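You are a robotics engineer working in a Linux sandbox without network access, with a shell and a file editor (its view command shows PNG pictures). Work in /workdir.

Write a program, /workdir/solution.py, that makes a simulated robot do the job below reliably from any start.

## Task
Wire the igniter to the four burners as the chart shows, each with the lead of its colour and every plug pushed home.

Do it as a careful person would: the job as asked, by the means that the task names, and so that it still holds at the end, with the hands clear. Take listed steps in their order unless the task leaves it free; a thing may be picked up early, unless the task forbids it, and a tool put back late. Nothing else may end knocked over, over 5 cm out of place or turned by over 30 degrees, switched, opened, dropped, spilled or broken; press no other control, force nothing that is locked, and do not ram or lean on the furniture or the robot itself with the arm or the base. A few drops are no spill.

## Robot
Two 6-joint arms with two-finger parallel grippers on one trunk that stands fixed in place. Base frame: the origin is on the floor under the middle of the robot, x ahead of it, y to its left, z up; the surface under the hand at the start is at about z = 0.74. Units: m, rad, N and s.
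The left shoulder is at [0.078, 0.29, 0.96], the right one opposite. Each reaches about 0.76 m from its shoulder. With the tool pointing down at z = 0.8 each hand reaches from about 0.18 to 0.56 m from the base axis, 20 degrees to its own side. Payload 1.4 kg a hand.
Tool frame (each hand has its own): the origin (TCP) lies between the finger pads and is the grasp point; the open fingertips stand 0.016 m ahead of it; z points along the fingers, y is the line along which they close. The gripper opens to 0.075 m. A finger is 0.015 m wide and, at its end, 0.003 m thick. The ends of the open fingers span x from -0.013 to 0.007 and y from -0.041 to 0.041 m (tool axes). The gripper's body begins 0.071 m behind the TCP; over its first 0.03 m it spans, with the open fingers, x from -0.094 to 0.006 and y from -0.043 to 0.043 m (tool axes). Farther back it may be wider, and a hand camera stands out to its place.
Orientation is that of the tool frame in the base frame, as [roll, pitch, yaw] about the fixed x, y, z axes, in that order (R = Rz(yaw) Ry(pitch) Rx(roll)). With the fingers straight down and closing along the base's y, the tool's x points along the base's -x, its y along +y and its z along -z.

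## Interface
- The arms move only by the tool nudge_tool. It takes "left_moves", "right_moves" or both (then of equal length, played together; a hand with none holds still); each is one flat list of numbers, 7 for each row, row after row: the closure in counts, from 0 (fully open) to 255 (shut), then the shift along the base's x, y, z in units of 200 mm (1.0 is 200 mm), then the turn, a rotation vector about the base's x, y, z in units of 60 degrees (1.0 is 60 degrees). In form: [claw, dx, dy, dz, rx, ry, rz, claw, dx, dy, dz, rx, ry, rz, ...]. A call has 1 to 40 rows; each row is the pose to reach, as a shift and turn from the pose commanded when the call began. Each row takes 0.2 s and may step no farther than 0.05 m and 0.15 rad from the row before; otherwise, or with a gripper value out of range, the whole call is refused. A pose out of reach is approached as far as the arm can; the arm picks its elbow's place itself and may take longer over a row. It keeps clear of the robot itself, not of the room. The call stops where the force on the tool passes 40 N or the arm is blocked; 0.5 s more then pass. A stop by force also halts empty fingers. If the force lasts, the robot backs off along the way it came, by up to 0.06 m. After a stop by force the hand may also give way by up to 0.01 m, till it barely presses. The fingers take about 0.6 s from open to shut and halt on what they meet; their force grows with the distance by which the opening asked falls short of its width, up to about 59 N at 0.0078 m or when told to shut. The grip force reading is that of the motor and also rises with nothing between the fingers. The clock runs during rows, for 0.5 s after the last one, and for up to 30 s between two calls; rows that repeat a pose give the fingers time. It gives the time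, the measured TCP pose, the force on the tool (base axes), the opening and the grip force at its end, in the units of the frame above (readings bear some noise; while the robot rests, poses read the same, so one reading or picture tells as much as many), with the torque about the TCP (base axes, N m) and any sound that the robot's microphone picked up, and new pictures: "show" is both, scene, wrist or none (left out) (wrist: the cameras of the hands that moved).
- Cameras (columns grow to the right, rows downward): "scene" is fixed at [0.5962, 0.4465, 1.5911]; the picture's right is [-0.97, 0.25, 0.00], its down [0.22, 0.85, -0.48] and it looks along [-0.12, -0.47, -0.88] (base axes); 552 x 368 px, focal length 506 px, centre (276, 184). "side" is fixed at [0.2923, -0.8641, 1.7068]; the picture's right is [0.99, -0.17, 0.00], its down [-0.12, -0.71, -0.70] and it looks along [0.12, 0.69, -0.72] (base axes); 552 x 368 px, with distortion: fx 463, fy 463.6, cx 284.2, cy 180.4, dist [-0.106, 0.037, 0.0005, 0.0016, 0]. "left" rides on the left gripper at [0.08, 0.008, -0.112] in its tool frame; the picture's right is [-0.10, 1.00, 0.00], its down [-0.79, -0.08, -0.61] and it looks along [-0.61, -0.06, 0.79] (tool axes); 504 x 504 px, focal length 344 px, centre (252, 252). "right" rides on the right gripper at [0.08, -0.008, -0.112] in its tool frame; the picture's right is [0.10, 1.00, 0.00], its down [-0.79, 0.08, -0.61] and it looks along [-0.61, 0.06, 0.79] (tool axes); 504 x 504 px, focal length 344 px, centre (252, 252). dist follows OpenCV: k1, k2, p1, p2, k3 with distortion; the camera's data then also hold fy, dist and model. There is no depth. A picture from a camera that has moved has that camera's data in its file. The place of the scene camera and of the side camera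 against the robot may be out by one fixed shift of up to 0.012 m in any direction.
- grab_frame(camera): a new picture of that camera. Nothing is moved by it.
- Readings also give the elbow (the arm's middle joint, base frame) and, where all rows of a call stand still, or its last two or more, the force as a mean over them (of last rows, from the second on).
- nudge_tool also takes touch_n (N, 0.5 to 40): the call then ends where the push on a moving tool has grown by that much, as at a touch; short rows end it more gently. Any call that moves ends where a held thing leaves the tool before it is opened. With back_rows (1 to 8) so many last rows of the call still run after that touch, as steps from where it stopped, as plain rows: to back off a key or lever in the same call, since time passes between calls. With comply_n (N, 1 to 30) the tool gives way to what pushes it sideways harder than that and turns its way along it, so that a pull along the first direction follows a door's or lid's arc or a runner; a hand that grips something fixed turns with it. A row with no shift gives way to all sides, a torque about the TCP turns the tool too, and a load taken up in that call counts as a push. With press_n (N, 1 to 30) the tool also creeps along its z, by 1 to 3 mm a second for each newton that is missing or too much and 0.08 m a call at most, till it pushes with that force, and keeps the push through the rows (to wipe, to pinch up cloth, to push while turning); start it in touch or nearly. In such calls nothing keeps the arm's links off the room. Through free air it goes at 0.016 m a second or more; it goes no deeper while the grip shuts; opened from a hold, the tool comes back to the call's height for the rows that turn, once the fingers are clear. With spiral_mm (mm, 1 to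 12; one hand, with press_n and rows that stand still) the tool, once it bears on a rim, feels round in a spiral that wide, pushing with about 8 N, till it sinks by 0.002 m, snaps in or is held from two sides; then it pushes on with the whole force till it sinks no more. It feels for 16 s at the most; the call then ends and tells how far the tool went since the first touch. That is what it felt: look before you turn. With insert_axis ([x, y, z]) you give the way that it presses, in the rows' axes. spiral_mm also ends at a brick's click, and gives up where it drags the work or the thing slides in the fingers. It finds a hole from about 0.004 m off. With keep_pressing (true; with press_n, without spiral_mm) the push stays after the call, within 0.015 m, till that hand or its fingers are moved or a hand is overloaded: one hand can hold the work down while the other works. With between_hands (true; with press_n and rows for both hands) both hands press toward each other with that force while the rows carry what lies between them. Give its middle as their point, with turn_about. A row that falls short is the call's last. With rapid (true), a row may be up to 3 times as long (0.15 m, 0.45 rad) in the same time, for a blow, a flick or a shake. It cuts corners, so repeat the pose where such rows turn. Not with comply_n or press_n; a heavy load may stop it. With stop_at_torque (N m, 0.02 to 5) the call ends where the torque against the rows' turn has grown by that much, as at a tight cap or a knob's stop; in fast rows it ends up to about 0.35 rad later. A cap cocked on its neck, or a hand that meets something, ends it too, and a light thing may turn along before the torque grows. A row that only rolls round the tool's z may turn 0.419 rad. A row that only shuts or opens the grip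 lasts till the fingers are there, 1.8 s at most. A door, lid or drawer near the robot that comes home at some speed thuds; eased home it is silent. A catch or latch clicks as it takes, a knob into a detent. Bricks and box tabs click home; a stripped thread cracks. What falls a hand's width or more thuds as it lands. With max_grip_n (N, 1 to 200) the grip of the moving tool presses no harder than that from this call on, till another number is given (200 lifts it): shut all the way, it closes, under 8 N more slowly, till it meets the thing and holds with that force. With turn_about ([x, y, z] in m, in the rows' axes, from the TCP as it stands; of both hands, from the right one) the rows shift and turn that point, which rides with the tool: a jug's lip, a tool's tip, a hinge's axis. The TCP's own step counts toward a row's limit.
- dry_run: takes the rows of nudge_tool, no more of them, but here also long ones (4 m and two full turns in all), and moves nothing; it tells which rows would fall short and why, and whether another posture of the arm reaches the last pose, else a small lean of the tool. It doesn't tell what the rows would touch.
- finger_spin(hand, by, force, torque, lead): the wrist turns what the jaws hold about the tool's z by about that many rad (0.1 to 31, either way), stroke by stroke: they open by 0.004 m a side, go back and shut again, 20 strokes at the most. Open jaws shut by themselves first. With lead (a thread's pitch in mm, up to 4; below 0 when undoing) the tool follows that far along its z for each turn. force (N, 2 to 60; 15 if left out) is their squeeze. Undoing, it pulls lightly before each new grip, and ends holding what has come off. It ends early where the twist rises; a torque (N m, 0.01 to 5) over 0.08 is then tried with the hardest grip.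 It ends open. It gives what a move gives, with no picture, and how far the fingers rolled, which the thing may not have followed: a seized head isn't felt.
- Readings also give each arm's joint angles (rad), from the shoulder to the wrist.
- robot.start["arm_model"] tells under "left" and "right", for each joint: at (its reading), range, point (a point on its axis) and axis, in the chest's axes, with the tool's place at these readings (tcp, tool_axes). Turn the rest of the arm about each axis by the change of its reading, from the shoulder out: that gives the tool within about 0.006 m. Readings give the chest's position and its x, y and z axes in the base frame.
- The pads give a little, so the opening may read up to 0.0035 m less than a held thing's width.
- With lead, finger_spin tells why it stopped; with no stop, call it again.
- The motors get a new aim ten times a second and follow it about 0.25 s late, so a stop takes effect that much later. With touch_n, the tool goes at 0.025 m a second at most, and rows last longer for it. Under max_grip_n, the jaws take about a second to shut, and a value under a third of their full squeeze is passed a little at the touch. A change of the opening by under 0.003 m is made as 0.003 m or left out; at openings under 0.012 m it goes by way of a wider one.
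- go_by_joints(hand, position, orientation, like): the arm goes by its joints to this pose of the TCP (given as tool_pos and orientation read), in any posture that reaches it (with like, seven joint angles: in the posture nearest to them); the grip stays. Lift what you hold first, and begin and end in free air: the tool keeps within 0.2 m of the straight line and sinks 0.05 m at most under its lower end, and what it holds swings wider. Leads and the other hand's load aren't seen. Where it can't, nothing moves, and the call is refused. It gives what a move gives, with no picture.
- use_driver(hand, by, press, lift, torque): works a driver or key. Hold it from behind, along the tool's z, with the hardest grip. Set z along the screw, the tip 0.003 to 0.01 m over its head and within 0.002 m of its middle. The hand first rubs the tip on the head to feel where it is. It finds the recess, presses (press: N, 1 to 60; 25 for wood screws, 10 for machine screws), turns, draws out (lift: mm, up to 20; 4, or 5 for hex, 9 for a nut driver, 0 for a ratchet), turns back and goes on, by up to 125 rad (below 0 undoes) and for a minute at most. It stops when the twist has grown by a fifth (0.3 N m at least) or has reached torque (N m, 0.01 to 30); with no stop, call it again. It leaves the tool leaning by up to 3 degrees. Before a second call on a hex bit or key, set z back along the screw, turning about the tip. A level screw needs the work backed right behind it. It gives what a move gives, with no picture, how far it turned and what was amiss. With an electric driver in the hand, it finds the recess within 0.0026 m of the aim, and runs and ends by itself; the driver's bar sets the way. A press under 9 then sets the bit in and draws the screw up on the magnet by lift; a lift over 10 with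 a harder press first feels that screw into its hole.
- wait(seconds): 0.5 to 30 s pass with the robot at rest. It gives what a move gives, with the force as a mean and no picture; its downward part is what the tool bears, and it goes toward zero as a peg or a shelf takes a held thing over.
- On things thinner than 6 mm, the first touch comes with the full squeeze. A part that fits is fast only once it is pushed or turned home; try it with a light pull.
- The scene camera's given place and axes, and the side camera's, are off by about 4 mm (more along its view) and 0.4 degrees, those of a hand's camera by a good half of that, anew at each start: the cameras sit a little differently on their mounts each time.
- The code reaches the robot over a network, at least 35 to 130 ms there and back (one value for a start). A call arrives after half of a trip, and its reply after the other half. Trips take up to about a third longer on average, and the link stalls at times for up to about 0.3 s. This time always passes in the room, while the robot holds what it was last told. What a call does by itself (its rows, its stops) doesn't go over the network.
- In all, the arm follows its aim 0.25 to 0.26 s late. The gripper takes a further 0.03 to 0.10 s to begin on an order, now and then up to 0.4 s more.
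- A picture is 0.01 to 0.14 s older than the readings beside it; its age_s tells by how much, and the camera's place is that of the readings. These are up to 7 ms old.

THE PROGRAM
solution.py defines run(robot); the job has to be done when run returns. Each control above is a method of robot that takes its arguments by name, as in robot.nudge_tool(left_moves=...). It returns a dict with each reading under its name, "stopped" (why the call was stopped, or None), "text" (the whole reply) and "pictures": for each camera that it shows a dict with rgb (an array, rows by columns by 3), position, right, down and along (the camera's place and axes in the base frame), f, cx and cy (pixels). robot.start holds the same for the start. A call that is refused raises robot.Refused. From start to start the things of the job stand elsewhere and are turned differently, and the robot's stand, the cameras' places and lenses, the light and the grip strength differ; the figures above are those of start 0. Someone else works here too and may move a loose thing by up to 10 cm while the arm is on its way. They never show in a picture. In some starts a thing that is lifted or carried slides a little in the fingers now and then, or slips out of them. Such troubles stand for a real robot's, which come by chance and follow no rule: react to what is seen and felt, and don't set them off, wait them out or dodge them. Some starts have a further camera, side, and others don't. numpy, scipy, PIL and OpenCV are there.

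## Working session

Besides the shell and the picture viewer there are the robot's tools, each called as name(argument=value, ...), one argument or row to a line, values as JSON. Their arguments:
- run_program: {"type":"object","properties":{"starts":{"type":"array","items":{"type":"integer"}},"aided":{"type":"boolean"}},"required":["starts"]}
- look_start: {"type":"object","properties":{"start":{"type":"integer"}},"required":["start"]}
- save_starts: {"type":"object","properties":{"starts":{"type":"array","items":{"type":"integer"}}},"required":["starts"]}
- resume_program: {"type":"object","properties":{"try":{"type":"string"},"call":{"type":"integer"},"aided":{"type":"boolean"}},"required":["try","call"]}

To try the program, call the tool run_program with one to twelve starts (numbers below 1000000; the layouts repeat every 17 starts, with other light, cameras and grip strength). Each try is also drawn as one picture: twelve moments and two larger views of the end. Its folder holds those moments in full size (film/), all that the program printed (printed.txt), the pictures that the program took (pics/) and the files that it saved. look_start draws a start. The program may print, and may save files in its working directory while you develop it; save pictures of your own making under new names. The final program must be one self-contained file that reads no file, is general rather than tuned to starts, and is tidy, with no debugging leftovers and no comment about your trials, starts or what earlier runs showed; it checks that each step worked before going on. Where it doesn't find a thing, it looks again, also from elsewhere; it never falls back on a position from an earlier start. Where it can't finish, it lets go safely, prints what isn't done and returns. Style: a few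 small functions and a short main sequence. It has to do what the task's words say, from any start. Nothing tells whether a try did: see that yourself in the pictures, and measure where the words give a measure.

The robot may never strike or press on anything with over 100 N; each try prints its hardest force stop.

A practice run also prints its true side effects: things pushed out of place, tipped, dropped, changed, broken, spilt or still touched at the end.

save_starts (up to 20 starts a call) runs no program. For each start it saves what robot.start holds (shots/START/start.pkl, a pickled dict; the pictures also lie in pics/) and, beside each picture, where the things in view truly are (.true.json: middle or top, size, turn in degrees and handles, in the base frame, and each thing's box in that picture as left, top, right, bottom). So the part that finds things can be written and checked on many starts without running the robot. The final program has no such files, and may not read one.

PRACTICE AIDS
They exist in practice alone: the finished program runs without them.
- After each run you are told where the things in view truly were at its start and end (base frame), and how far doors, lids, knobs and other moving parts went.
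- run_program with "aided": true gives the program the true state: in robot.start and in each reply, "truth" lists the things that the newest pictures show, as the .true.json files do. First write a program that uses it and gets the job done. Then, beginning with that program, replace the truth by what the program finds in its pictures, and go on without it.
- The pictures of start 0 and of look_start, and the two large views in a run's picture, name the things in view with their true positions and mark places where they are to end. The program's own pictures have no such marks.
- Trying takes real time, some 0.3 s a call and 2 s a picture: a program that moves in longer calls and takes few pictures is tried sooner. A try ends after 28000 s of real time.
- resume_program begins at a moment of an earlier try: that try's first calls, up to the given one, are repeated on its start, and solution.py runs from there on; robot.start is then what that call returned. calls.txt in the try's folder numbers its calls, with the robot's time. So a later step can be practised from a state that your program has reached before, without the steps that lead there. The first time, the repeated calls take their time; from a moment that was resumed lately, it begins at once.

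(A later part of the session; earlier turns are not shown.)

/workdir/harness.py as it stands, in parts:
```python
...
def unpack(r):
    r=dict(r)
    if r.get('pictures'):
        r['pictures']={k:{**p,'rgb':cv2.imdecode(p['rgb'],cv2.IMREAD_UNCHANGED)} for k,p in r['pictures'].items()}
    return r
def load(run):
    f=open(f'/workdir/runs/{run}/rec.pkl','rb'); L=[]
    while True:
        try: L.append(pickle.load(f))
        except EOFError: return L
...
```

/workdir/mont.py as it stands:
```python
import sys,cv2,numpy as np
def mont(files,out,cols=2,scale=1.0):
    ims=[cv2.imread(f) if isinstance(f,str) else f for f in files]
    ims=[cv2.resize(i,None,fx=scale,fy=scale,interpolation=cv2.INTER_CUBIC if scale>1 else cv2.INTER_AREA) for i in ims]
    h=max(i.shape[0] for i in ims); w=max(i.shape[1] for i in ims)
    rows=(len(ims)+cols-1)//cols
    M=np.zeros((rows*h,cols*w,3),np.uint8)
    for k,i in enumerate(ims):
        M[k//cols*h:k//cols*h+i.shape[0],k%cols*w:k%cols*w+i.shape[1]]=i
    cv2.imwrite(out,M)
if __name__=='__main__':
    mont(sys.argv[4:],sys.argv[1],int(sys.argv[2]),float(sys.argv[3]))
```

```bash
cd /workdir && cut -c1-200 runs/022_start55/log.txt | head -100; sed -n 280,300p runs/022_start55/calls.txt | cut -c1-200
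```

```text
left mount [ 0.3902  0.4843 -0.4862] [-0.  -0.3  0.   0.3]
  calibrate [2, 3, 4, 5] before 61.9 rms 0.11
  calibrate [0, 1, 2, 3, 4, 5, 6, 7] before 0.9 rms 0.03
  calibrate [2, 3, 4, 5] before 9.6 rms 0.08
  calibrate [1, 2, 3, 4, 5, 6, 7] before 0.8 rms 0.05
  calibrate [2, 3, 4, 5] before 0.7 rms 0.13
  calibrate [2, 3, 4, 5, 6, 7] before 0.7 rms 0.09
  calibrate [2, 3, 4, 5] before 1.3 rms 0.17
  calibrate [0, 1, 2, 3, 4, 5, 6] before 0.5 rms 0.14
  calibrate [2, 3, 4, 5] before 1.9 rms 0.16
  calibrate [0, 1, 2, 3, 4, 5] before 0.5 rms 0.14
  calibrate [2, 3, 4, 5] before 0.7 rms 0.13
  calibrate [1, 2, 3, 4, 5, 6] before 0.2 rms 0.13
[ 0.4706 -0.0534  0.7749  0.0011 -0.0004  0.002  -0.      0.0343 -0.0022  0.0534  0.014   0.0027  0.0416 -0.0008 -0.0006 -0.0012 -0.0001  0.0008 -0.0005  0.0042]
right mount [ 1.3429 -1.7543 -3.0209] [ 0.  -0.3 -0.   0.3]
  calibrate [2, 3, 4, 5] before 37.5 rms 0.11
  calibrate [0, 1, 2, 3, 4, 5, 6, 7] before 1.9 rms 0.02
  calibrate [2, 3, 4, 5] before 0.8 rms 0.14
  calibrate [1, 2, 3, 4, 5, 6] before 0.2 rms 0.04
  calibrate [2, 3, 4, 5] before 2.3 rms 0.14
  calibrate [0, 1, 2, 3, 4, 5] before 0.5 rms 0.09
  calibrate [2, 3, 4, 5] before 2.8 rms 0.18
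  calibrate [1, 2, 3, 4, 5, 6, 7] before 0.7 rms 0.15
  calibrate [2, 3, 4, 5] before 0.8 rms 0.16
  calibrate [2, 3, 4, 5, 6, 7] before 0.3 rms 0.14
  calibrate [2, 3, 4, 5] before 1.2 rms 0.16
  calibrate [1, 2, 3, 4, 5, 6] before 0.7 rms 0.14
[ 0.4781 -0.0527  0.7763 -0.0069  0.0004 -0.0007 -0.0045  0.0172  0.0252 -0.0035  0.0244 -0.0095  0.045  -0.0011  0.0009 -0.0016 -0.0009  0.0019 -0.0003  0.002 ]
chart 27 0 left {2: 'red', 1: 'red', 3: 'yellow', 7: 'yellow', 4: 'blue', 0: 'blue', 5: 'white', 6: 'white'} 0.9003689
survey 39 b(-138,-276,-90) 0.80 b(-102,112,78) 0.78 r(-70,-259,-87) 0.75 r(-31,126,78) 0.76 w(-30,-176,-77) 0.80 w(-77,207,89) 0.73 y(-117,264,85) 0.87 y(-174,-125,-91) 0.83 
JOB right white (-30.0,-176.1,-30.3|y-77 p-3 r2) (41, 10, 0) 6
  above (-29.6,-179.0,-31.9|y-80 p1 r0) 0.86 (35, 10, 0)
  near (-29.5,-180.3,-30.9|y-80 p0 r0) 0.89
  off [ 1.   1.9  1.2  4.6 -6.3  2.8]
  width 0.0119
  calibrate [4, 5, 6, 7] before 0.6 rms 0.15
  hold 49 (0.2,0.3,0.0|y-0 p1 r0) 0.61 w 0.0119 [([396, 115, 747], -4.0, 90), ([425, -197, 814], -91.0, 91)]
  calibrate [4, 5, 7] before 0.8 rms 0.16
  hold 51 (-0.3,0.3,-0.2|y0 p3 r0) 0.62 w 0.0118 [([408, 115, 746], 0.0, 90), ([444, -169, 777], -90.0, 90)]
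  aimed (-29.0,-0.0,-0.9|y0 p0 r-0)
  light -4.3 (-17.3,-0.8,0.2|y0 p0 r-0) [-4.0, -0.6, 0.5]
  [56] t=144.1 heard: snap
  hard 20 1.4 snap [-1.4, -0.9, -2.0]
  pull -0.7 None [3.6, 0.3, -0.6]
survey 67 b(-138,-276,-90) 0.78 b(-103,112,77) 0.76 r(-70,-252,-78) 0.83 r(-48,120,60) 0.82 w(-72,165,90) 0.84 y(-174,-125,-91) 0.85 y(-117,264,80) 0.84 
JOB right red (-48.3,119.9,-29.3|y60 p-0 r-1) (41, 0, 0) 1
  above (-48.0,122.9,-32.3|y60 p-1 r1) 0.82 (41, 0, 0)
  near (-46.8,124.2,-31.1|y60 p-0 r1) 0.8
  off [ 0.3 -0.2 -0.2  1.2 -2.2  0.9]
  width 0.0119
  calibrate [0, 1, 2, 3, 4] before 0.6 rms 0.19
  hold 77 (-1.1,0.4,0.8|y-0 p0 r-0) 0.66 w 0.0119 [([422, 38, 816], -89.0, 89), ([388, -258, 749], -163.0, 90)]
  resync [-0.8 -1.  -1.8 -3.   2.   2.2]
  calibrate [0, 2, 3] before 0.7 rms 0.20
  hold 80 (-1.0,0.6,0.8|y-1 p0 r-0) 0.73 w 0.0119 [([442, 69, 778], -89.0, 89), ([388, -250, 746], -162.0, 90)]
  aimed (-28.6,0.6,0.9|y-0 p-0 r-0)
  light -1.0 (-14.0,-1.2,-0.3|y-0 p1 r-0) [-3.2, -0.4, -1.0]
  [85] t=218.6 heard: snap
  hard 20 3.8 snap [2.1, 1.1, -1.5]
  pull 1.7 None [5.2, 1.8, -1.4]
survey 96 b(-138,-275,-89) 0.91 b(-103,113,75) 0.71 r(-94,-194,-73) 0.79 w(-69,171,72) 0.76 y(-174,-125,-91) 0.84 y(-116,264,80) 0.86 
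JOB right white (-69.3,171.1,-29.0|y72 p2 r2) (41, 0, 0) 5
  above (-70.1,172.9,-31.3|y70 p0 r2) 0.82 (41, 0, 0)
  near (-70.1,174.2,-30.3|y71 p1 r1) 0.75
  off [ 0.2  1.   0.6  1.8  2.5 -2.8]
  width 0.0119
  calibrate [2, 3, 4, 7] before 0.6 rms 0.21
  hold 106 (-1.0,0.4,-0.1|y-0 p-0 r-0) 0.79 w 0.0118 [([421, -136, 817], -89.0, 91), ([467, -168, 776], -90.0, 89)]
  resync [ 0.5  1.5  1.5  4.5 -0.6 -1.8]
  calibrate [2, 3, 4] before 0.5 rms 0.22
  hold 109 (-0.7,0.4,-0.0|y-0 p1 r-0) 0.93 w 0.0118 [([442, -110, 777], -89.0, 91), ([467, -168, 776], -90.0, 89)]
  aimed (-27.2,-1.3,-0.4|y-0 p0 r-0)
  light -1.2 (-14.2,-1.1,-0.3|y-0 p1 r-0) [-1.6, 0.3, -2.1]
  [114] t=295.9 heard: snap
  hard 20 3.8 snap [0.3, -0.5, -0.7]
  pull 2.2 None [6.5, -0.2, -2.7]
survey 125 b(-138,-275,-90) 0.78 b(-105,112,76) 0.79 r(-101,-185,-74) 0.79 y(-116,265,80) 0.89 y(-174,-124,-91) 0.81 
JOB left red (-100.8,-185.5,-29.4|y-74 p0 r6) (41, 0, 0) 2
  above (-101.4,-188.5,-31.5|y-72 p-0 r2) 0.84 (41, 0, 0)
  near (-101.4,-188.2,-29.4|y-73 p-2 r-0) 0.92
  off [-0.8  0.5 -1.6  1.7  2.6  2.5]
  width 0.012
  calibrate [0, 2, 3, 4] before 0.9 rms 0.17
  hold 135 (-0.7,-0.4,1.7|y0 p1 r1) 0.64 w 0.012 [([467, 68, 776], -90.0, 90), ([423, 37, 816], -91.0, 92)]
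  calibrate [3, 4] before 0.9 rms 0.19
  hold 137 (-1.9,-0.3,1.9|y0 p2 r1) 0.53 w 0.012 [([467, 68, 776], -90.0, 90), ([444, 10, 776], -91.0, 91)]
  aimed (-29.4,-0.8,-0.9|y-0 p0 r-0)
  light -4.0 (-17.0,2.1,0.6|y0 p0 r0) [-4.4, 0.0, 1.0]
  [142] t=368.2 heard: snap
  hard 20 0.5 snap [1.5, -0.7, -0.5]
  pull -1.6 None [2.9, 1.1, 0.5]
survey 153 b(-138,-276,-89) 0.83 b(-105,112,75) 0.57 y(-174,-125,-91) 0.82 y(-117,264,85) 0.81 
JOB right blue (-104.6,111.9,-29.8|y75 p-1 r-5) (41, 0, 0) 0
SETBACK the plug is no longer there
survey 163 b(-138,-275,-89) 0.80 b(-105,111,75) 0.58 y(-174,-124,-91) 0.85 y(-116,264,79) 0.88 
JOB right yellow (-115.8,264.1,-29.9|y79 p-2 r2) (41, 0, 0) 3
  above (-118.0,267.5,-32.1|y81 p0 r-3) 0.86 (41, 0, 0)
  near (-117.9,268.5,-30.3|y82 p1 r-0) 0.88
  off [-0.2 -0.7 -0.6  0.1 -3.4 -2.4]
  width 0.012
280 718.3 s nudge_tool
281 727.7 s nudge_tool
282 728.4 s nudge_tool
283 733.9 s nudge_tool
284 734.7 s nudge_tool
285 738.5 s nudge_tool
286 740.1 s nudge_tool
287 741.9 s nudge_tool
288 745.3 s nudge_tool
289 746.5 s nudge_tool
290 747.3 s nudge_tool
291 754.6 s nudge_tool
292 755.4 s nudge_tool
293 760.7 s nudge_tool
294 763.3 s nudge_tool
295 766.0 s nudge_tool
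296 768.8 s nudge_tool
297 772.0 s nudge_tool
298 776.2 s nudge_tool
299 778.2 s nudge_tool
300 783.4 s nudge_tool
```

View /workdir/runs/022_start55/film.png

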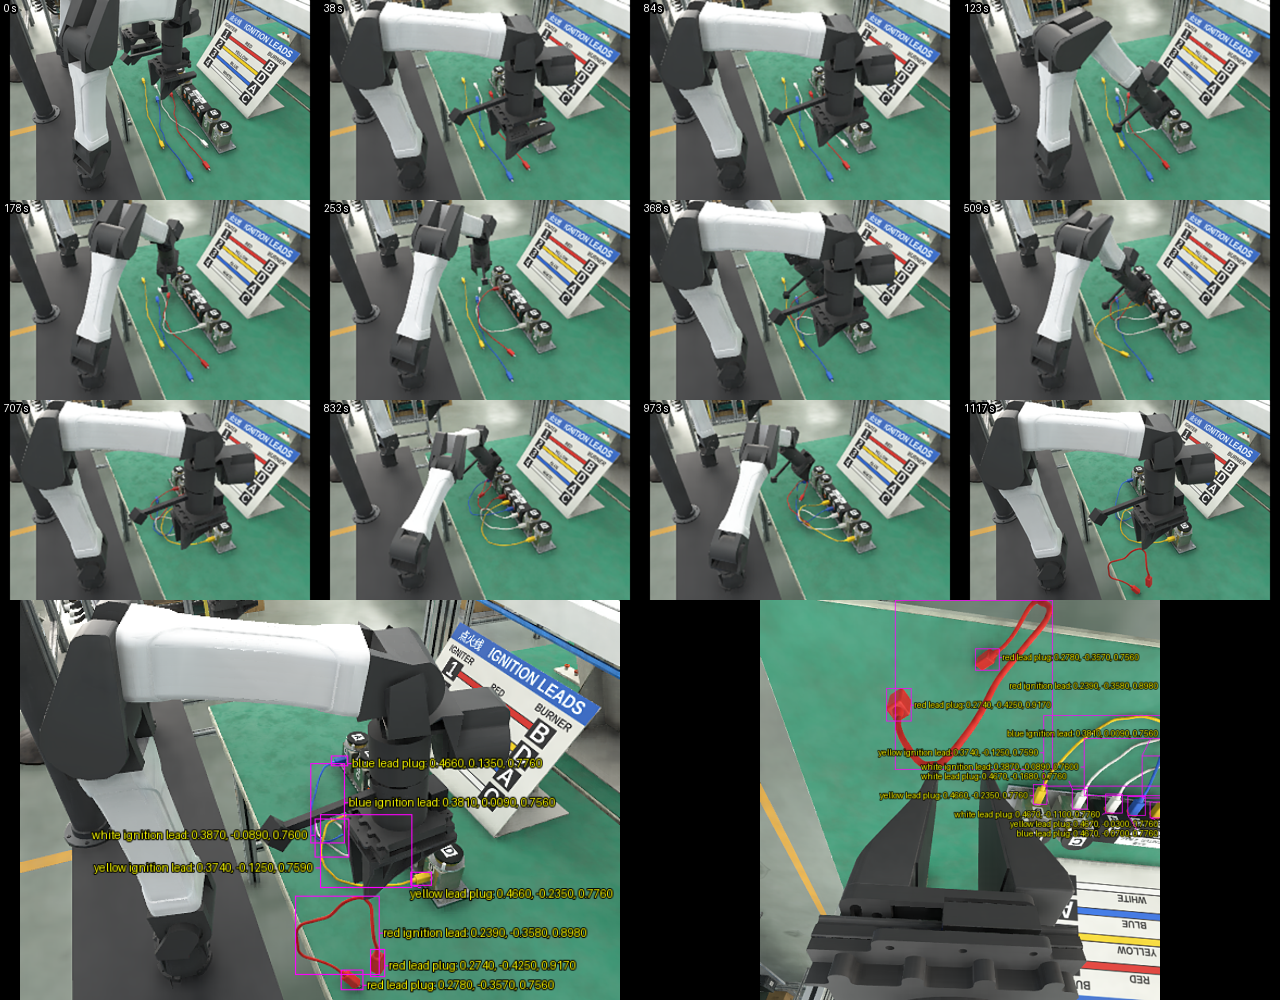

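```bash
cd /workdir && cat sv.py && export OMP_NUM_THREADS=1 && python sv.py 022_start55 282 284 290 292 306 344
```

```text
# plan views of the surveys of a run: python sv.py run [indices]
import sys,harness,cv2,numpy as np
from mont import mont
L=harness.load(sys.argv[1]); ims=[]
for n in map(int,sys.argv[2:]):
    r=harness.unpack(L[n][2]); p=list(r['pictures'].values())[0]['rgb'][:300][::-1,::-1,::-1].copy(); ims.append(cv2.putText(p,str(n),(3,15),0,.5,(0,0,255),2))
mont(ims,'v/a.png',3)Traceback (most recent call last):
  File "/workdir/sv.py", line 6, in <module>
    r=harness.unpack(L[n][2]); p=list(r['pictures'].values())[0]['rgb'][:300][::-1,::-1,::-1].copy(); ims.append(cv2.putText(p,str(n),(3,15),0,.5,(0,0,255),2))
                                 ~~~~~~~~~~~~~~~~~~~~~~~~~~~~^^^
IndexError: list index out of range
```

View /workdir/v/a.png

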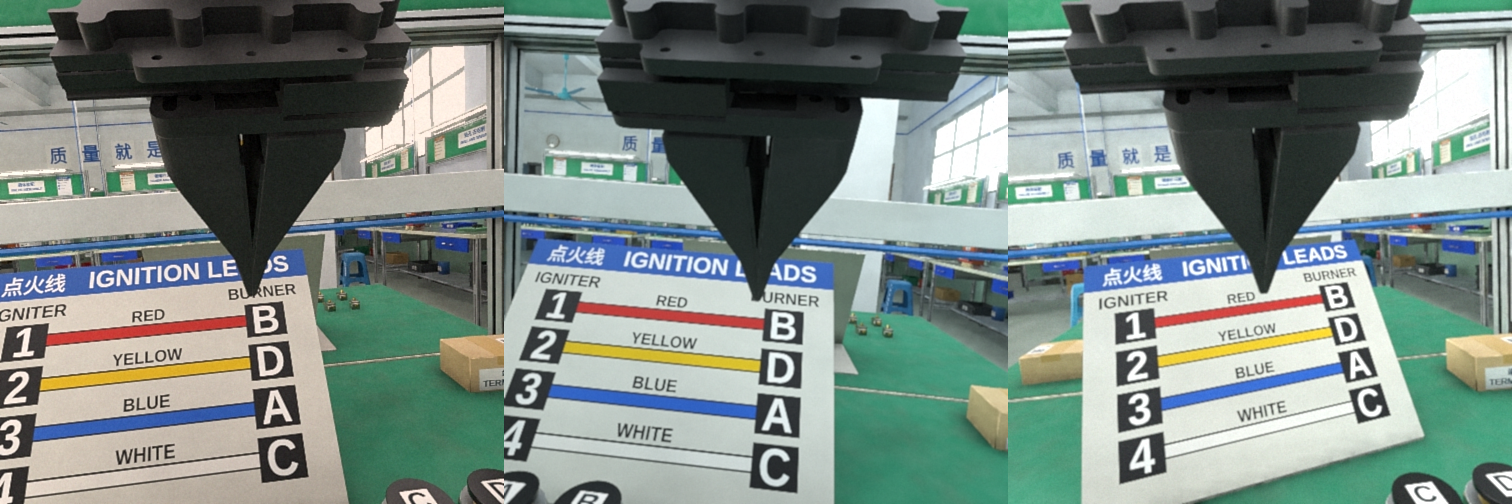

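```bash
cd /workdir && cat > sv.py <<'E'
# recorded pictures of a run: python sv.py run [calls]  (a-b: all in the range)
import sys,harness,cv2,numpy as np
from mont import mont
L=harness.load(sys.argv[1]); ims=[]
has=[i for i,l in enumerate(L) if l[2].get('pictures')]
ns=[]
for a in sys.argv[2:]:
    if '-' in a: lo,hi=map(int,a.split('-')); ns+=[i for i in has if lo<=i<=hi]
    else: ns.append(min(has,key=lambda i:abs(i-int(a))))
for n in ns:
    r=harness.unpack(L[n][2]); p=list(r['pictures'].values())[0]['rgb'][:340][::-1,::-1,::-1].copy(); ims.append(cv2.putText(p,str(n),(3,15),0,.5,(0,0,255),2))
mont(ims,'v/a.png',3)
E
export OMP_NUM_THREADS=1 && python sv.py 022_start55 272-293 306 344
```

```text
(no output)
```

View /workdir/v/a.png

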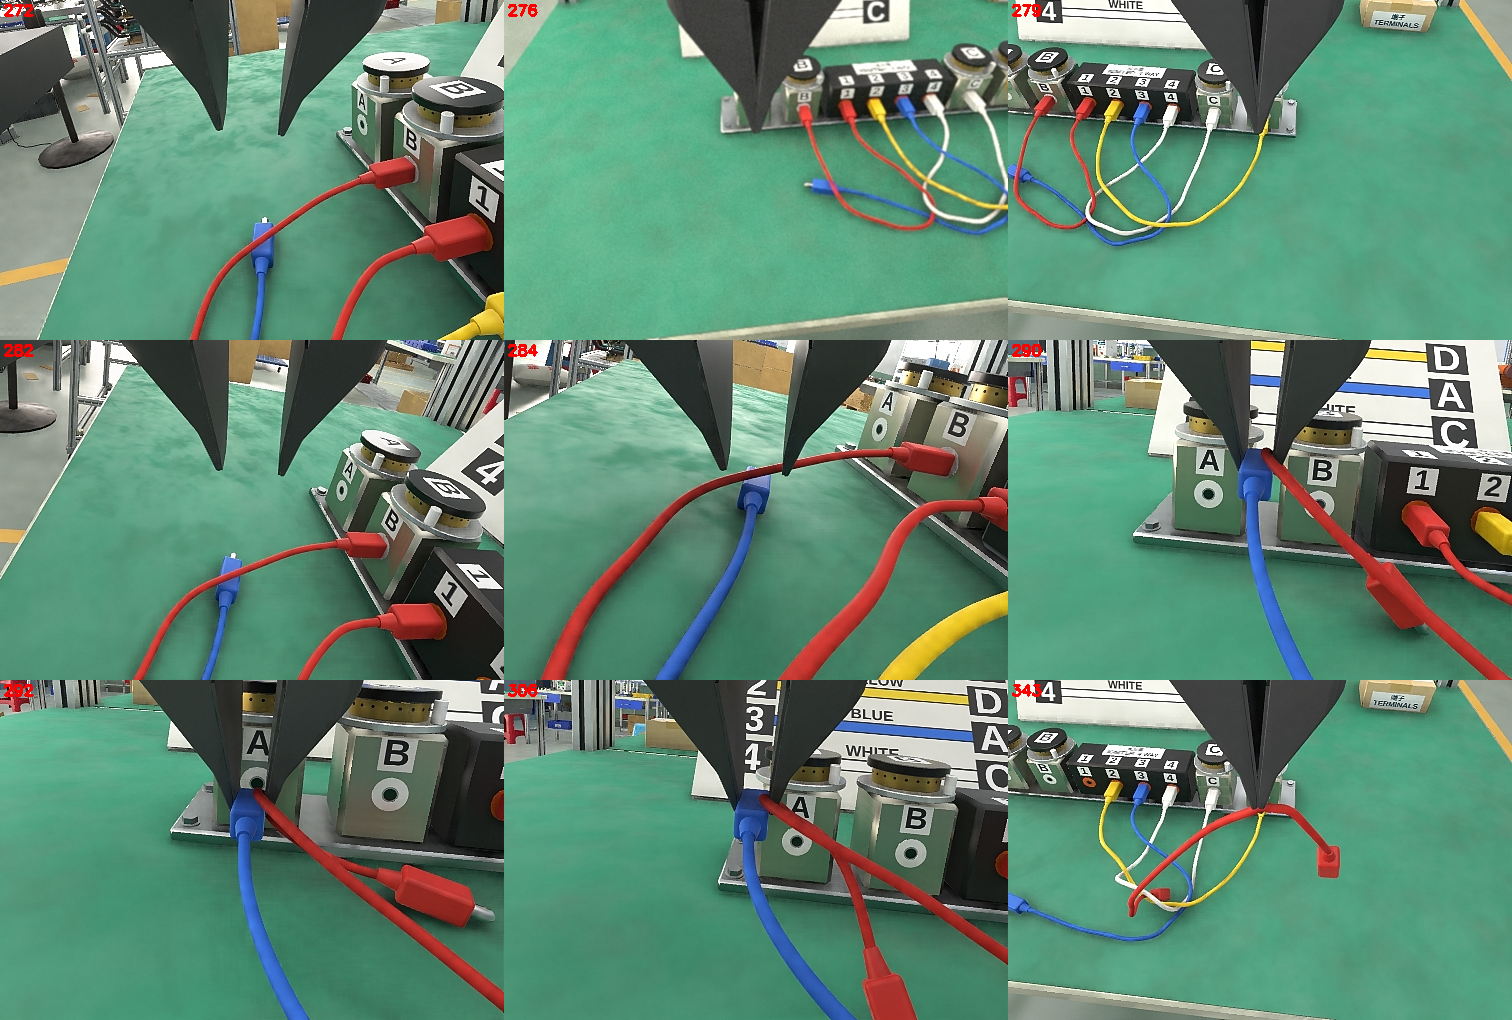

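```bash
cd /workdir && cat sb.py; for s in 46 48 50 52 57; do echo == $s; grep -E "SETBACK|stopped|pop|REVOKED|JOB|survey|END" runs/022_start$s/log.txt | cut -c1-190; done
```

```text
"""setbacks of a batch: python sb.py batch pattern [first]"""
import sys,glob,re,pickle,cv2,numpy as np,harness
from mont import mont
ims=[]
for f in sorted(glob.glob(f'runs/{sys.argv[1]}_*/log.txt')):
    lines=open(f).read().split('\n'); shown=0; D=cv2.imread(f.replace('log.txt','dbg.png')); st=f.split('start')[1].split('/')[0]
    for i,l in enumerate(lines):
        if l.startswith('JOB'): job=l; first=shown; seen=False
        if l.startswith(('  above','  near','  hold')): shown+=1; seen=True
        if l.startswith('SETBACK'):
            if ('no longer' in l and not seen) or 'alone' in l: shown+=1
            if re.search(sys.argv[2],l):
                print(st,job[4:],'|',[x for x in lines[:i] if 'calibrate' not in x][-1][:150])
                for k in range(max(first,shown-3),shown):
                    ims.append(cv2.putText(D[k//8*220:k//8*220+220,k%8*220:k%8*220+220].copy(),st,(2,212),0,.5,(0,255,255),1))
mont(ims[:48],'v/a.png',8)
== 46
survey 37 b(-147,108,92) 0.71 b(-131,-285,-88) 0.68 r(-13,-276,-88) 0.75 r(-37,118,92) 0.88 w(-76,143,91) 0.80 w(-61,-252,-89) 0.74 y(-181,187,92) 0.85 y(-171,-208,-88) 0.76 
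JOB right red (-12.9,-275.9,-28.9|y-88 p1 r12) (41, 18, 12) 2
survey 67 b(-131,-285,-88) 0.78 b(-147,108,92) 0.69 r(-44,141,75) 0.75 w(-76,143,91) 0.83 w(-62,-252,-88) 0.75 y(-181,187,91) 0.77 y(-171,-208,-88) 0.73 
JOB left red (-44.0,141.0,-29.6|y75 p-0 r-6) (41, 0, 0) 1
survey 95 b(-131,-285,-88) 0.81 b(-148,108,89) 0.74 w(-75,142,91) 0.84 w(-63,-251,-89) 0.72 y(-180,186,92) 0.81 y(-172,-208,-89) 0.79 
JOB left white (-62.5,-251.4,-28.7|y-89 p1 r2) (41, 10, 0) 6
survey 124 b(-131,-285,-87) 0.71 b(-147,107,89) 0.70 w(-68,161,60) 0.87 y(-180,186,92) 0.79 y(-171,-208,-88) 0.72 
JOB right white (-67.9,161.2,-29.3|y60 p0 r3) (41, 0, 0) 5
survey 154 b(-131,-285,-88) 0.77 b(-149,106,85) 0.73 y(-180,186,92) 0.78 y(-172,-209,-88) 0.71 
JOB left blue (-131.2,-285.1,-28.9|y-88 p0 r6) (41, 10, 0) 4
survey 183 b(-145,144,47) 0.84 y(-181,186,91) 0.81 y(-172,-208,-88) 0.79 
JOB left blue (-144.9,143.5,-30.1|y47 p-3 r-3) (41, 0, 0) 0
survey 211 y(-181,186,92) 0.78 y(-172,-207,-88) 0.76 
JOB right yellow (-171.9,-207.4,-28.9|y-88 p-1 r2) (35, -18, 12) 7
SETBACK a pose is out of reach
survey 228 y(-137,-182,-59) 0.90 y(-181,174,73) 0.85 
JOB right yellow (-136.5,-182.5,-29.2|y-59 p0 r4) (41, 0, 0) 7
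survey 257 y(-186,81,86) 0.80 
JOB right yellow (-186.3,80.7,-28.3|y86 p1 r-1) (41, 0, 0) 3
END calls 287 t 767.7 real 1134 cpu 102
== 48
survey 37 b(-186,-31,-134) 1.10 b(-41,336,77) 0.88 r(-133,279,92) 0.85 r(-100,-111,-89) 0.79 w(-30,-235,-88) 0.77 w(-61,159,92) 0.75 y(-161,191,85) 0.84 y(-207,-201,-96) 0.79 
JOB right white (-30.1,-235.4,-29.0|y-88 p1 r-0) (41, 18, 0) 6
  [42] t=106.2 stopped in row 5 (right hand): the force on the tool passed its limit at 40 N (the readings are from after the stop); the commanded pose is now the measured one
SETBACK stopped in row 5 (right hand): the force on the tool passed its limit at 40 N (the readings are from after the stop); the commanded pose is now the measured one
survey 51 b(-186,-32,-134) 1.05 b(-41,335,77) 0.84 r(-133,280,92) 0.85 r(-100,-110,-89) 0.84 w(-30,-235,-80) 0.87 w(-61,158,92) 0.83 y(-207,-201,-95) 0.78 y(-162,191,86) 0.80 
JOB left blue (-41.5,335.3,-30.3|y77 p-2 r-3) (41, 0, 0) 0
survey 81 b(-189,-53,-77) 0.76 r(-133,279,92) 0.89 r(-100,-111,-89) 0.83 w(-61,158,92) 0.87 w(-32,-235,-87) 0.80 y(-161,191,85) 0.89 y(-207,-201,-95) 0.82 
JOB right white (-60.5,158.1,-30.4|y92 p-2 r-2) (41, 0, 0) 5
survey 110 b(-189,-53,-77) 0.77 r(-132,279,92) 0.83 r(-100,-110,-90) 0.74 w(-28,-273,-78) 0.92 y(-161,191,85) 0.88 y(-208,-201,-96) 0.79 
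JOB right white (-27.9,-272.7,-30.6|y-78 p-2 r-0) (41, 10, 0) 6
survey 138 b(-189,-53,-77) 0.80 r(-133,281,91) 0.91 r(-100,-111,-78) 0.60 y(-161,191,85) 0.85 y(-207,-201,-96) 0.79 
JOB left red (-99.5,-110.5,-30.6|y-78 p-3 r6) (41, 0, 0) 2
survey 168 b(-189,-53,-77) 0.78 r(-131,273,87) 0.87 y(-161,191,85) 0.86 y(-207,-201,-96) 0.78 
JOB right red (-131.5,272.8,-29.0|y87 p1 r-4) (41, 0, 0) 1
survey 196 b(-191,-94,-101) 0.62 y(-208,-201,-95) 0.81 y(-161,191,85) 0.84 
JOB right yellow (-161.0,190.8,-28.7|y85 p4 r-3) (41, 0, 0) 3
survey 224 b(-190,-96,-104) 0.59 y(-208,-225,-79) 0.86 
JOB left blue (-189.7,-95.9,-29.9|y-104 p-0 r4) (41, 0, 0) 4
survey 252 y(-218,-178,-88) 0.80 
JOB right yellow (-218.5,-178.4,-29.0|y-88 p2 r1) (35, 0, 12) 7
END calls 281 t 732.7 real 1073 cpu 106
== 50
survey 39 b(-134,236,90) 0.75 b(-136,-159,-90) 0.74 r(-95,-193,-90) 0.77 w(-51,-263,-87) 0.81 w(-43,116,74) 0.76 y(-110,307,102) 0.83 y(-33,-77,-67) 0.91 MISSING
JOB right yellow (-33.3,-77.0,-32.2|y-67 p-3 r-2) (41, 10, 0) 7
survey 69 b(-134,232,87) 0.69 r(-114,158,66) 0.86 r(-87,-218,-77) 0.78 w(-50,-265,-80) 0.80 w(-39,119,66) 0.98 y(-113,87,76) 0.85 MISSING
JOB right white (-39.1,118.6,-33.0|y66 p-5 r2) (41, -10, 0) 5
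survey 97 b(-135,232,87) 0.76 r(-116,159,72) 0.76 r(-88,-219,-74) 0.76 w(-45,-274,-74) 0.94 y(-114,87,75) 0.86 MISSING
JOB right white (-45.3,-274.5,-28.7|y-74 p1 r-0) (41, 0, 0) 6
survey 125 b(-135,231,86) 0.76 r(-116,159,71) 0.80 r(-88,-219,-74) 0.81 y(-115,89,73) 0.79 MISSING
JOB right red (-88.2,-218.9,-29.0|y-74 p-0 r8) (41, 0, 0) 2
survey 153 b(-135,231,86) 0.73 b(-137,-158,-79) 0.59 r(-122,162,74) 0.73 y(-111,106,74) 0.75 
JOB right yellow (-111.2,106.4,-28.2|y74 p2 r2) (41, 0, 0) 3
survey 182 b(-137,-158,-79) 0.70 b(-135,231,87) 0.69 r(-122,160,56) 0.94 
JOB right red (-122.4,160.4,-28.9|y56 p2 r-22) (41, 0, 0) 1
survey 212 b(-135,231,86) 0.75 b(-136,-158,-79) 0.66 
JOB left blue (-135.0,230.8,-28.4|y86 p2 r-4) (41, 0, -12) 0
survey 241  MISSING
survey 247  MISSING
survey 253 b(-148,-102,-89) 0.47 
JOB left blue (-148.0,-102.3,-29.2|y-89 p2 r18) (41, 0, 0) 4
SETBACK the plug is no longer there
survey 263  MISSING
survey 269  MISSING
survey 275  MISSING
survey 281  MISSING
END calls 281 t 705.7 real 1099 cpu 105
== 52
survey 39 b(-79,278,78) 0.77 b(-140,-112,-100) 0.65 r(-80,197,88) 0.75 r(-94,-197,-89) 0.70 w(-54,-147,-91) 0.82 w(-39,247,89) 0.82 y(-196,-172,-90) 0.88 y(-200,222,90) 0.86 
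JOB left white (-39.1,246.9,-29.2|y89 p0 r-0) (41, -10, -12) 5
survey 69 b(-80,277,78) 0.80 b(-139,-110,-95) 0.66 r(-80,195,88) 0.77 r(-94,-197,-90) 0.75 w(-71,-166,-74) 0.81 y(-197,-172,-90) 0.90 y(-200,221,90) 0.84 
JOB left white (-71.3,-165.8,-29.4|y-74 p0 r-2) (41, 0, 0) 6
SETBACK the fingers did not close on the plug alone
survey 86 b(-80,277,78) 0.81 b(-140,-111,-101) 0.69 r(-80,196,88) 0.77 r(-94,-196,-91) 0.74 w(-65,-167,-73) 0.78 y(-197,-172,-90) 0.90 y(-200,221,90) 0.81 
JOB left blue (-80.0,277.4,-30.8|y78 p-3 r-1) (41, 0, 0) 0
survey 114 b(-146,-85,-74) 0.75 r(-80,196,88) 0.90 r(-94,-197,-90) 0.75 w(-65,-167,-72) 0.78 y(-196,-172,-89) 0.88 y(-200,222,90) 0.86 
JOB right red (-79.9,195.5,-28.2|y88 p6 r-6) (41, -10, 0) 1
SETBACK the plug is no longer there
survey 124 b(-146,-85,-74) 0.77 r(-80,196,87) 0.76 r(-94,-197,-90) 0.67 w(-65,-167,-72) 0.81 y(-196,-172,-90) 0.87 y(-200,222,90) 0.87 
JOB left red (-93.5,-196.7,-29.6|y-90 p0 r3) (41, 0, 0) 2
SETBACK the fingers did not close on the plug alone
survey 141 b(-146,-84,-75) 0.81 r(-80,195,79) 0.86 r(-94,-197,-90) 0.77 w(-65,-167,-72) 0.73 y(-197,-172,-90) 0.88 y(-200,222,90) 0.83 
JOB left blue (-146.1,-84.3,-29.5|y-75 p1 r5) (41, 0, 0) 4
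SETBACK the plug does not go home
survey 202 b(-162,-114,-86) 0.77 r(-81,195,87) 0.84 r(-94,-197,-89) 0.70 w(-65,-167,-73) 0.72 y(-197,-172,-90) 0.90 y(-201,221,90) 0.86 
JOB left blue (-162.3,-113.8,-28.9|y-86 p1 r5) (41, 0, 0) 4
survey 230 r(-79,195,79) 0.82 r(-93,-198,-89) 0.72 w(-65,-168,-72) 0.83 y(-196,-172,-90) 0.87 y(-200,221,90) 0.84 
JOB left yellow (-196.1,-172.4,-29.5|y-90 p0 r1) (41, 0, 0) 3
survey 258 r(-80,195,87) 0.89 r(-93,-197,-89) 0.72 w(-64,-168,-73) 0.75 y(-194,247,72) 0.84 
JOB right yellow (-194.1,247.1,-28.6|y72 p-0 r-2) (41, 0, 0) 7
survey 286 r(-79,195,87) 0.88 r(-93,-197,-89) 0.76 MISSING
JOB right red (-79.5,195.1,-29.0|y87 p5 r-5) (41, 0, -12) 1
survey 316 r(-91,-202,-79) 0.75 MISSING
JOB left red (-90.5,-201.6,-30.4|y-79 p-5 r4) (41, 10, 0) 2
  [337] t=934.6 stopped in row 20 (left hand): the arm was blocked (hand on something outside); the commanded pose is now the measured one
survey 360  MISSING
survey 366  MISSING
survey 372 w(-43,-184,-49) 0.91 
JOB right white (-43.1,-184.1,-32.6|y-49 p-2 r1) (41, 0, 12) 6
END calls 413 t 1118.0 real 1614 cpu 181
== 57
survey 39 b(-133,134,89) 0.77 b(-149,-260,-92) 0.72 r(-51,311,77) 0.86 r(-17,-70,-88) 0.71 w(-25,243,90) 0.80 w(-67,-142,-78) 0.74 y(-211,-125,-95) 0.78 y(-168,265,85) 0.79 
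JOB left red (-16.8,-70.2,-27.7|y-88 p4 r0) (41, 18, 12) 2
SETBACK the plug is no longer there
survey 49 b(-149,-260,-92) 0.76 b(-133,134,89) 0.74 r(-52,310,77) 0.86 r(-17,-71,-88) 0.70 w(-67,-142,-78) 0.76 w(-24,243,91) 0.80 y(-211,-126,-96) 0.82 y(-168,265,85) 0.77 
JOB right white (-24.5,243.1,-29.4|y91 p-2 r-1) (41, -18, -12) 6
survey 77 b(-133,133,89) 0.81 b(-148,-260,-92) 0.75 r(-54,297,77) 0.85 r(-41,-83,-59) 0.91 w(-84,-158,-105) 0.80 y(-210,-125,-95) 0.80 y(-168,264,85) 0.81 
JOB left red (-54.2,297.4,-30.4|y77 p-2 r-6) (41, 0, 0) 1
survey 105 b(-133,134,88) 0.82 b(-149,-259,-92) 0.77 r(-50,-90,-58) 1.01 w(-84,-158,-105) 0.80 y(-211,-125,-95) 0.82 y(-168,265,85) 0.77 
JOB left red (-49.6,-90.0,-28.8|y-58 p2 r-22) (41, 0, 0) 2
survey 133 b(-133,134,88) 0.79 b(-149,-259,-91) 0.76 w(-90,-113,-63) 0.78 y(-168,265,85) 0.78 y(-211,-124,-95) 0.73 
JOB left white (-90.2,-112.7,-30.1|y-63 p-3 r-2) (41, 0, 0) 5
SETBACK the plug is no longer there
survey 143 b(-133,133,88) 0.79 b(-148,-260,-92) 0.76 w(-89,-113,-63) 0.75 y(-167,265,85) 0.81 y(-210,-125,-96) 0.78 
JOB right blue (-133.2,133.3,-29.3|y88 p1 r-5) (41, 0, 0) 0
survey 183 b(-169,-96,-87) 0.69 w(-87,-119,-61) 0.77 y(-211,-125,-95) 0.76 y(-167,265,86) 0.74 
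JOB right yellow (-167.2,265.2,-28.8|y86 p3 r-3) (41, 0, 0) 3
survey 211 b(-169,-96,-87) 0.72 w(-86,-118,-61) 0.73 y(-210,-162,-65) 0.76 
JOB left blue (-168.7,-95.7,-29.0|y-87 p2 r1) (41, 0, 0) 4
survey 239 w(-87,-119,-62) 0.77 y(-213,-161,-79) 0.82 
JOB right yellow (-212.6,-160.6,-29.5|y-79 p1 r-1) (35, -10, 12) 7
survey 268 w(-87,-119,-63) 0.80 
JOB left white (-87.3,-118.8,-30.5|y-63 p-4 r-2) (41, 10, 0) 5
END calls 322 t 834.5 real 1298 cpu 128
```

```bash
cd /workdir && export OMP_NUM_THREADS=1 && python sb.py 022 . | cut -c1-220; cp v/a.png v/b.png;  python sv.py 022_start50 39 69 97 153 212 238 241 250 253 255 257
```

```text
46 right yellow (-171.9,-207.4,-28.9|y-88 p-1 r2) (35, -18, 12) 7 |   width 0.0119
48 right white (-30.1,-235.4,-29.0|y-88 p1 r-0) (41, 18, 0) 6 |   [42] t=106.2 stopped in row 5 (right hand): the force on the tool passed its limit at 40 N (the readings are from after the stop); the commanded pos
50 left blue (-148.0,-102.3,-29.2|y-89 p2 r18) (41, 0, 0) 4 | JOB left blue (-148.0,-102.3,-29.2|y-89 p2 r18) (41, 0, 0) 4
52 left white (-71.3,-165.8,-29.4|y-74 p0 r-2) (41, 0, 0) 6 |   width 0.0
52 right red (-79.9,195.5,-28.2|y88 p6 r-6) (41, -10, 0) 1 | JOB right red (-79.9,195.5,-28.2|y88 p6 r-6) (41, -10, 0) 1
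52 left red (-93.5,-196.7,-29.6|y-90 p0 r3) (41, 0, 0) 2 |   width 0.0
52 left blue (-146.1,-84.3,-29.5|y-75 p1 r5) (41, 0, 0) 4 |   pull -19.3 None [0.7, 0.0, -1.8]
55 right blue (-104.6,111.9,-29.8|y75 p-1 r-5) (41, 0, 0) 0 | JOB right blue (-104.6,111.9,-29.8|y75 p-1 r-5) (41, 0, 0) 0
55 right blue (-103.9,112.4,-29.2|y75 p-1 r-4) (41, 10, 0) 0 | JOB right blue (-103.9,112.4,-29.2|y75 p-1 r-4) (41, 10, 0) 0
55 right blue (-103.9,112.5,-29.2|y75 p-1 r-4) (41, -10, 0) 0 |   pull -24.8 None [-1.1, -2.4, -0.8]
55 right red (-15.9,-243.9,-30.0|y33 p-2 r-31) (41, -10, 0) 1 | JOB right red (-15.9,-243.9,-30.0|y33 p-2 r-31) (41, -10, 0) 1
55 left red (-60.2,-142.5,-29.4|y-17 p-1 r23) (41, 0, 0) 2 | JOB left red (-60.2,-142.5,-29.4|y-17 p-1 r23) (41, 0, 0) 2
55 right red (-100.6,-240.3,-29.4|y164 p0 r-19) (25, 0, 180) None |   resync [-3.2  4.6  1.4 17.7  2.7 -5.1]
55 right red (-41.0,-173.3,-29.9|y-6 p-1 r10) (41, 18, 0) 2 | JOB right red (-41.0,-173.3,-29.9|y-6 p-1 r10) (41, 18, 0) 2
57 left red (-16.8,-70.2,-27.7|y-88 p4 r0) (41, 18, 12) 2 | JOB left red (-16.8,-70.2,-27.7|y-88 p4 r0) (41, 18, 12) 2
57 left white (-90.2,-112.7,-30.1|y-63 p-3 r-2) (41, 0, 0) 5 | JOB left white (-90.2,-112.7,-30.1|y-63 p-3 r-2) (41, 0, 0) 5
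```

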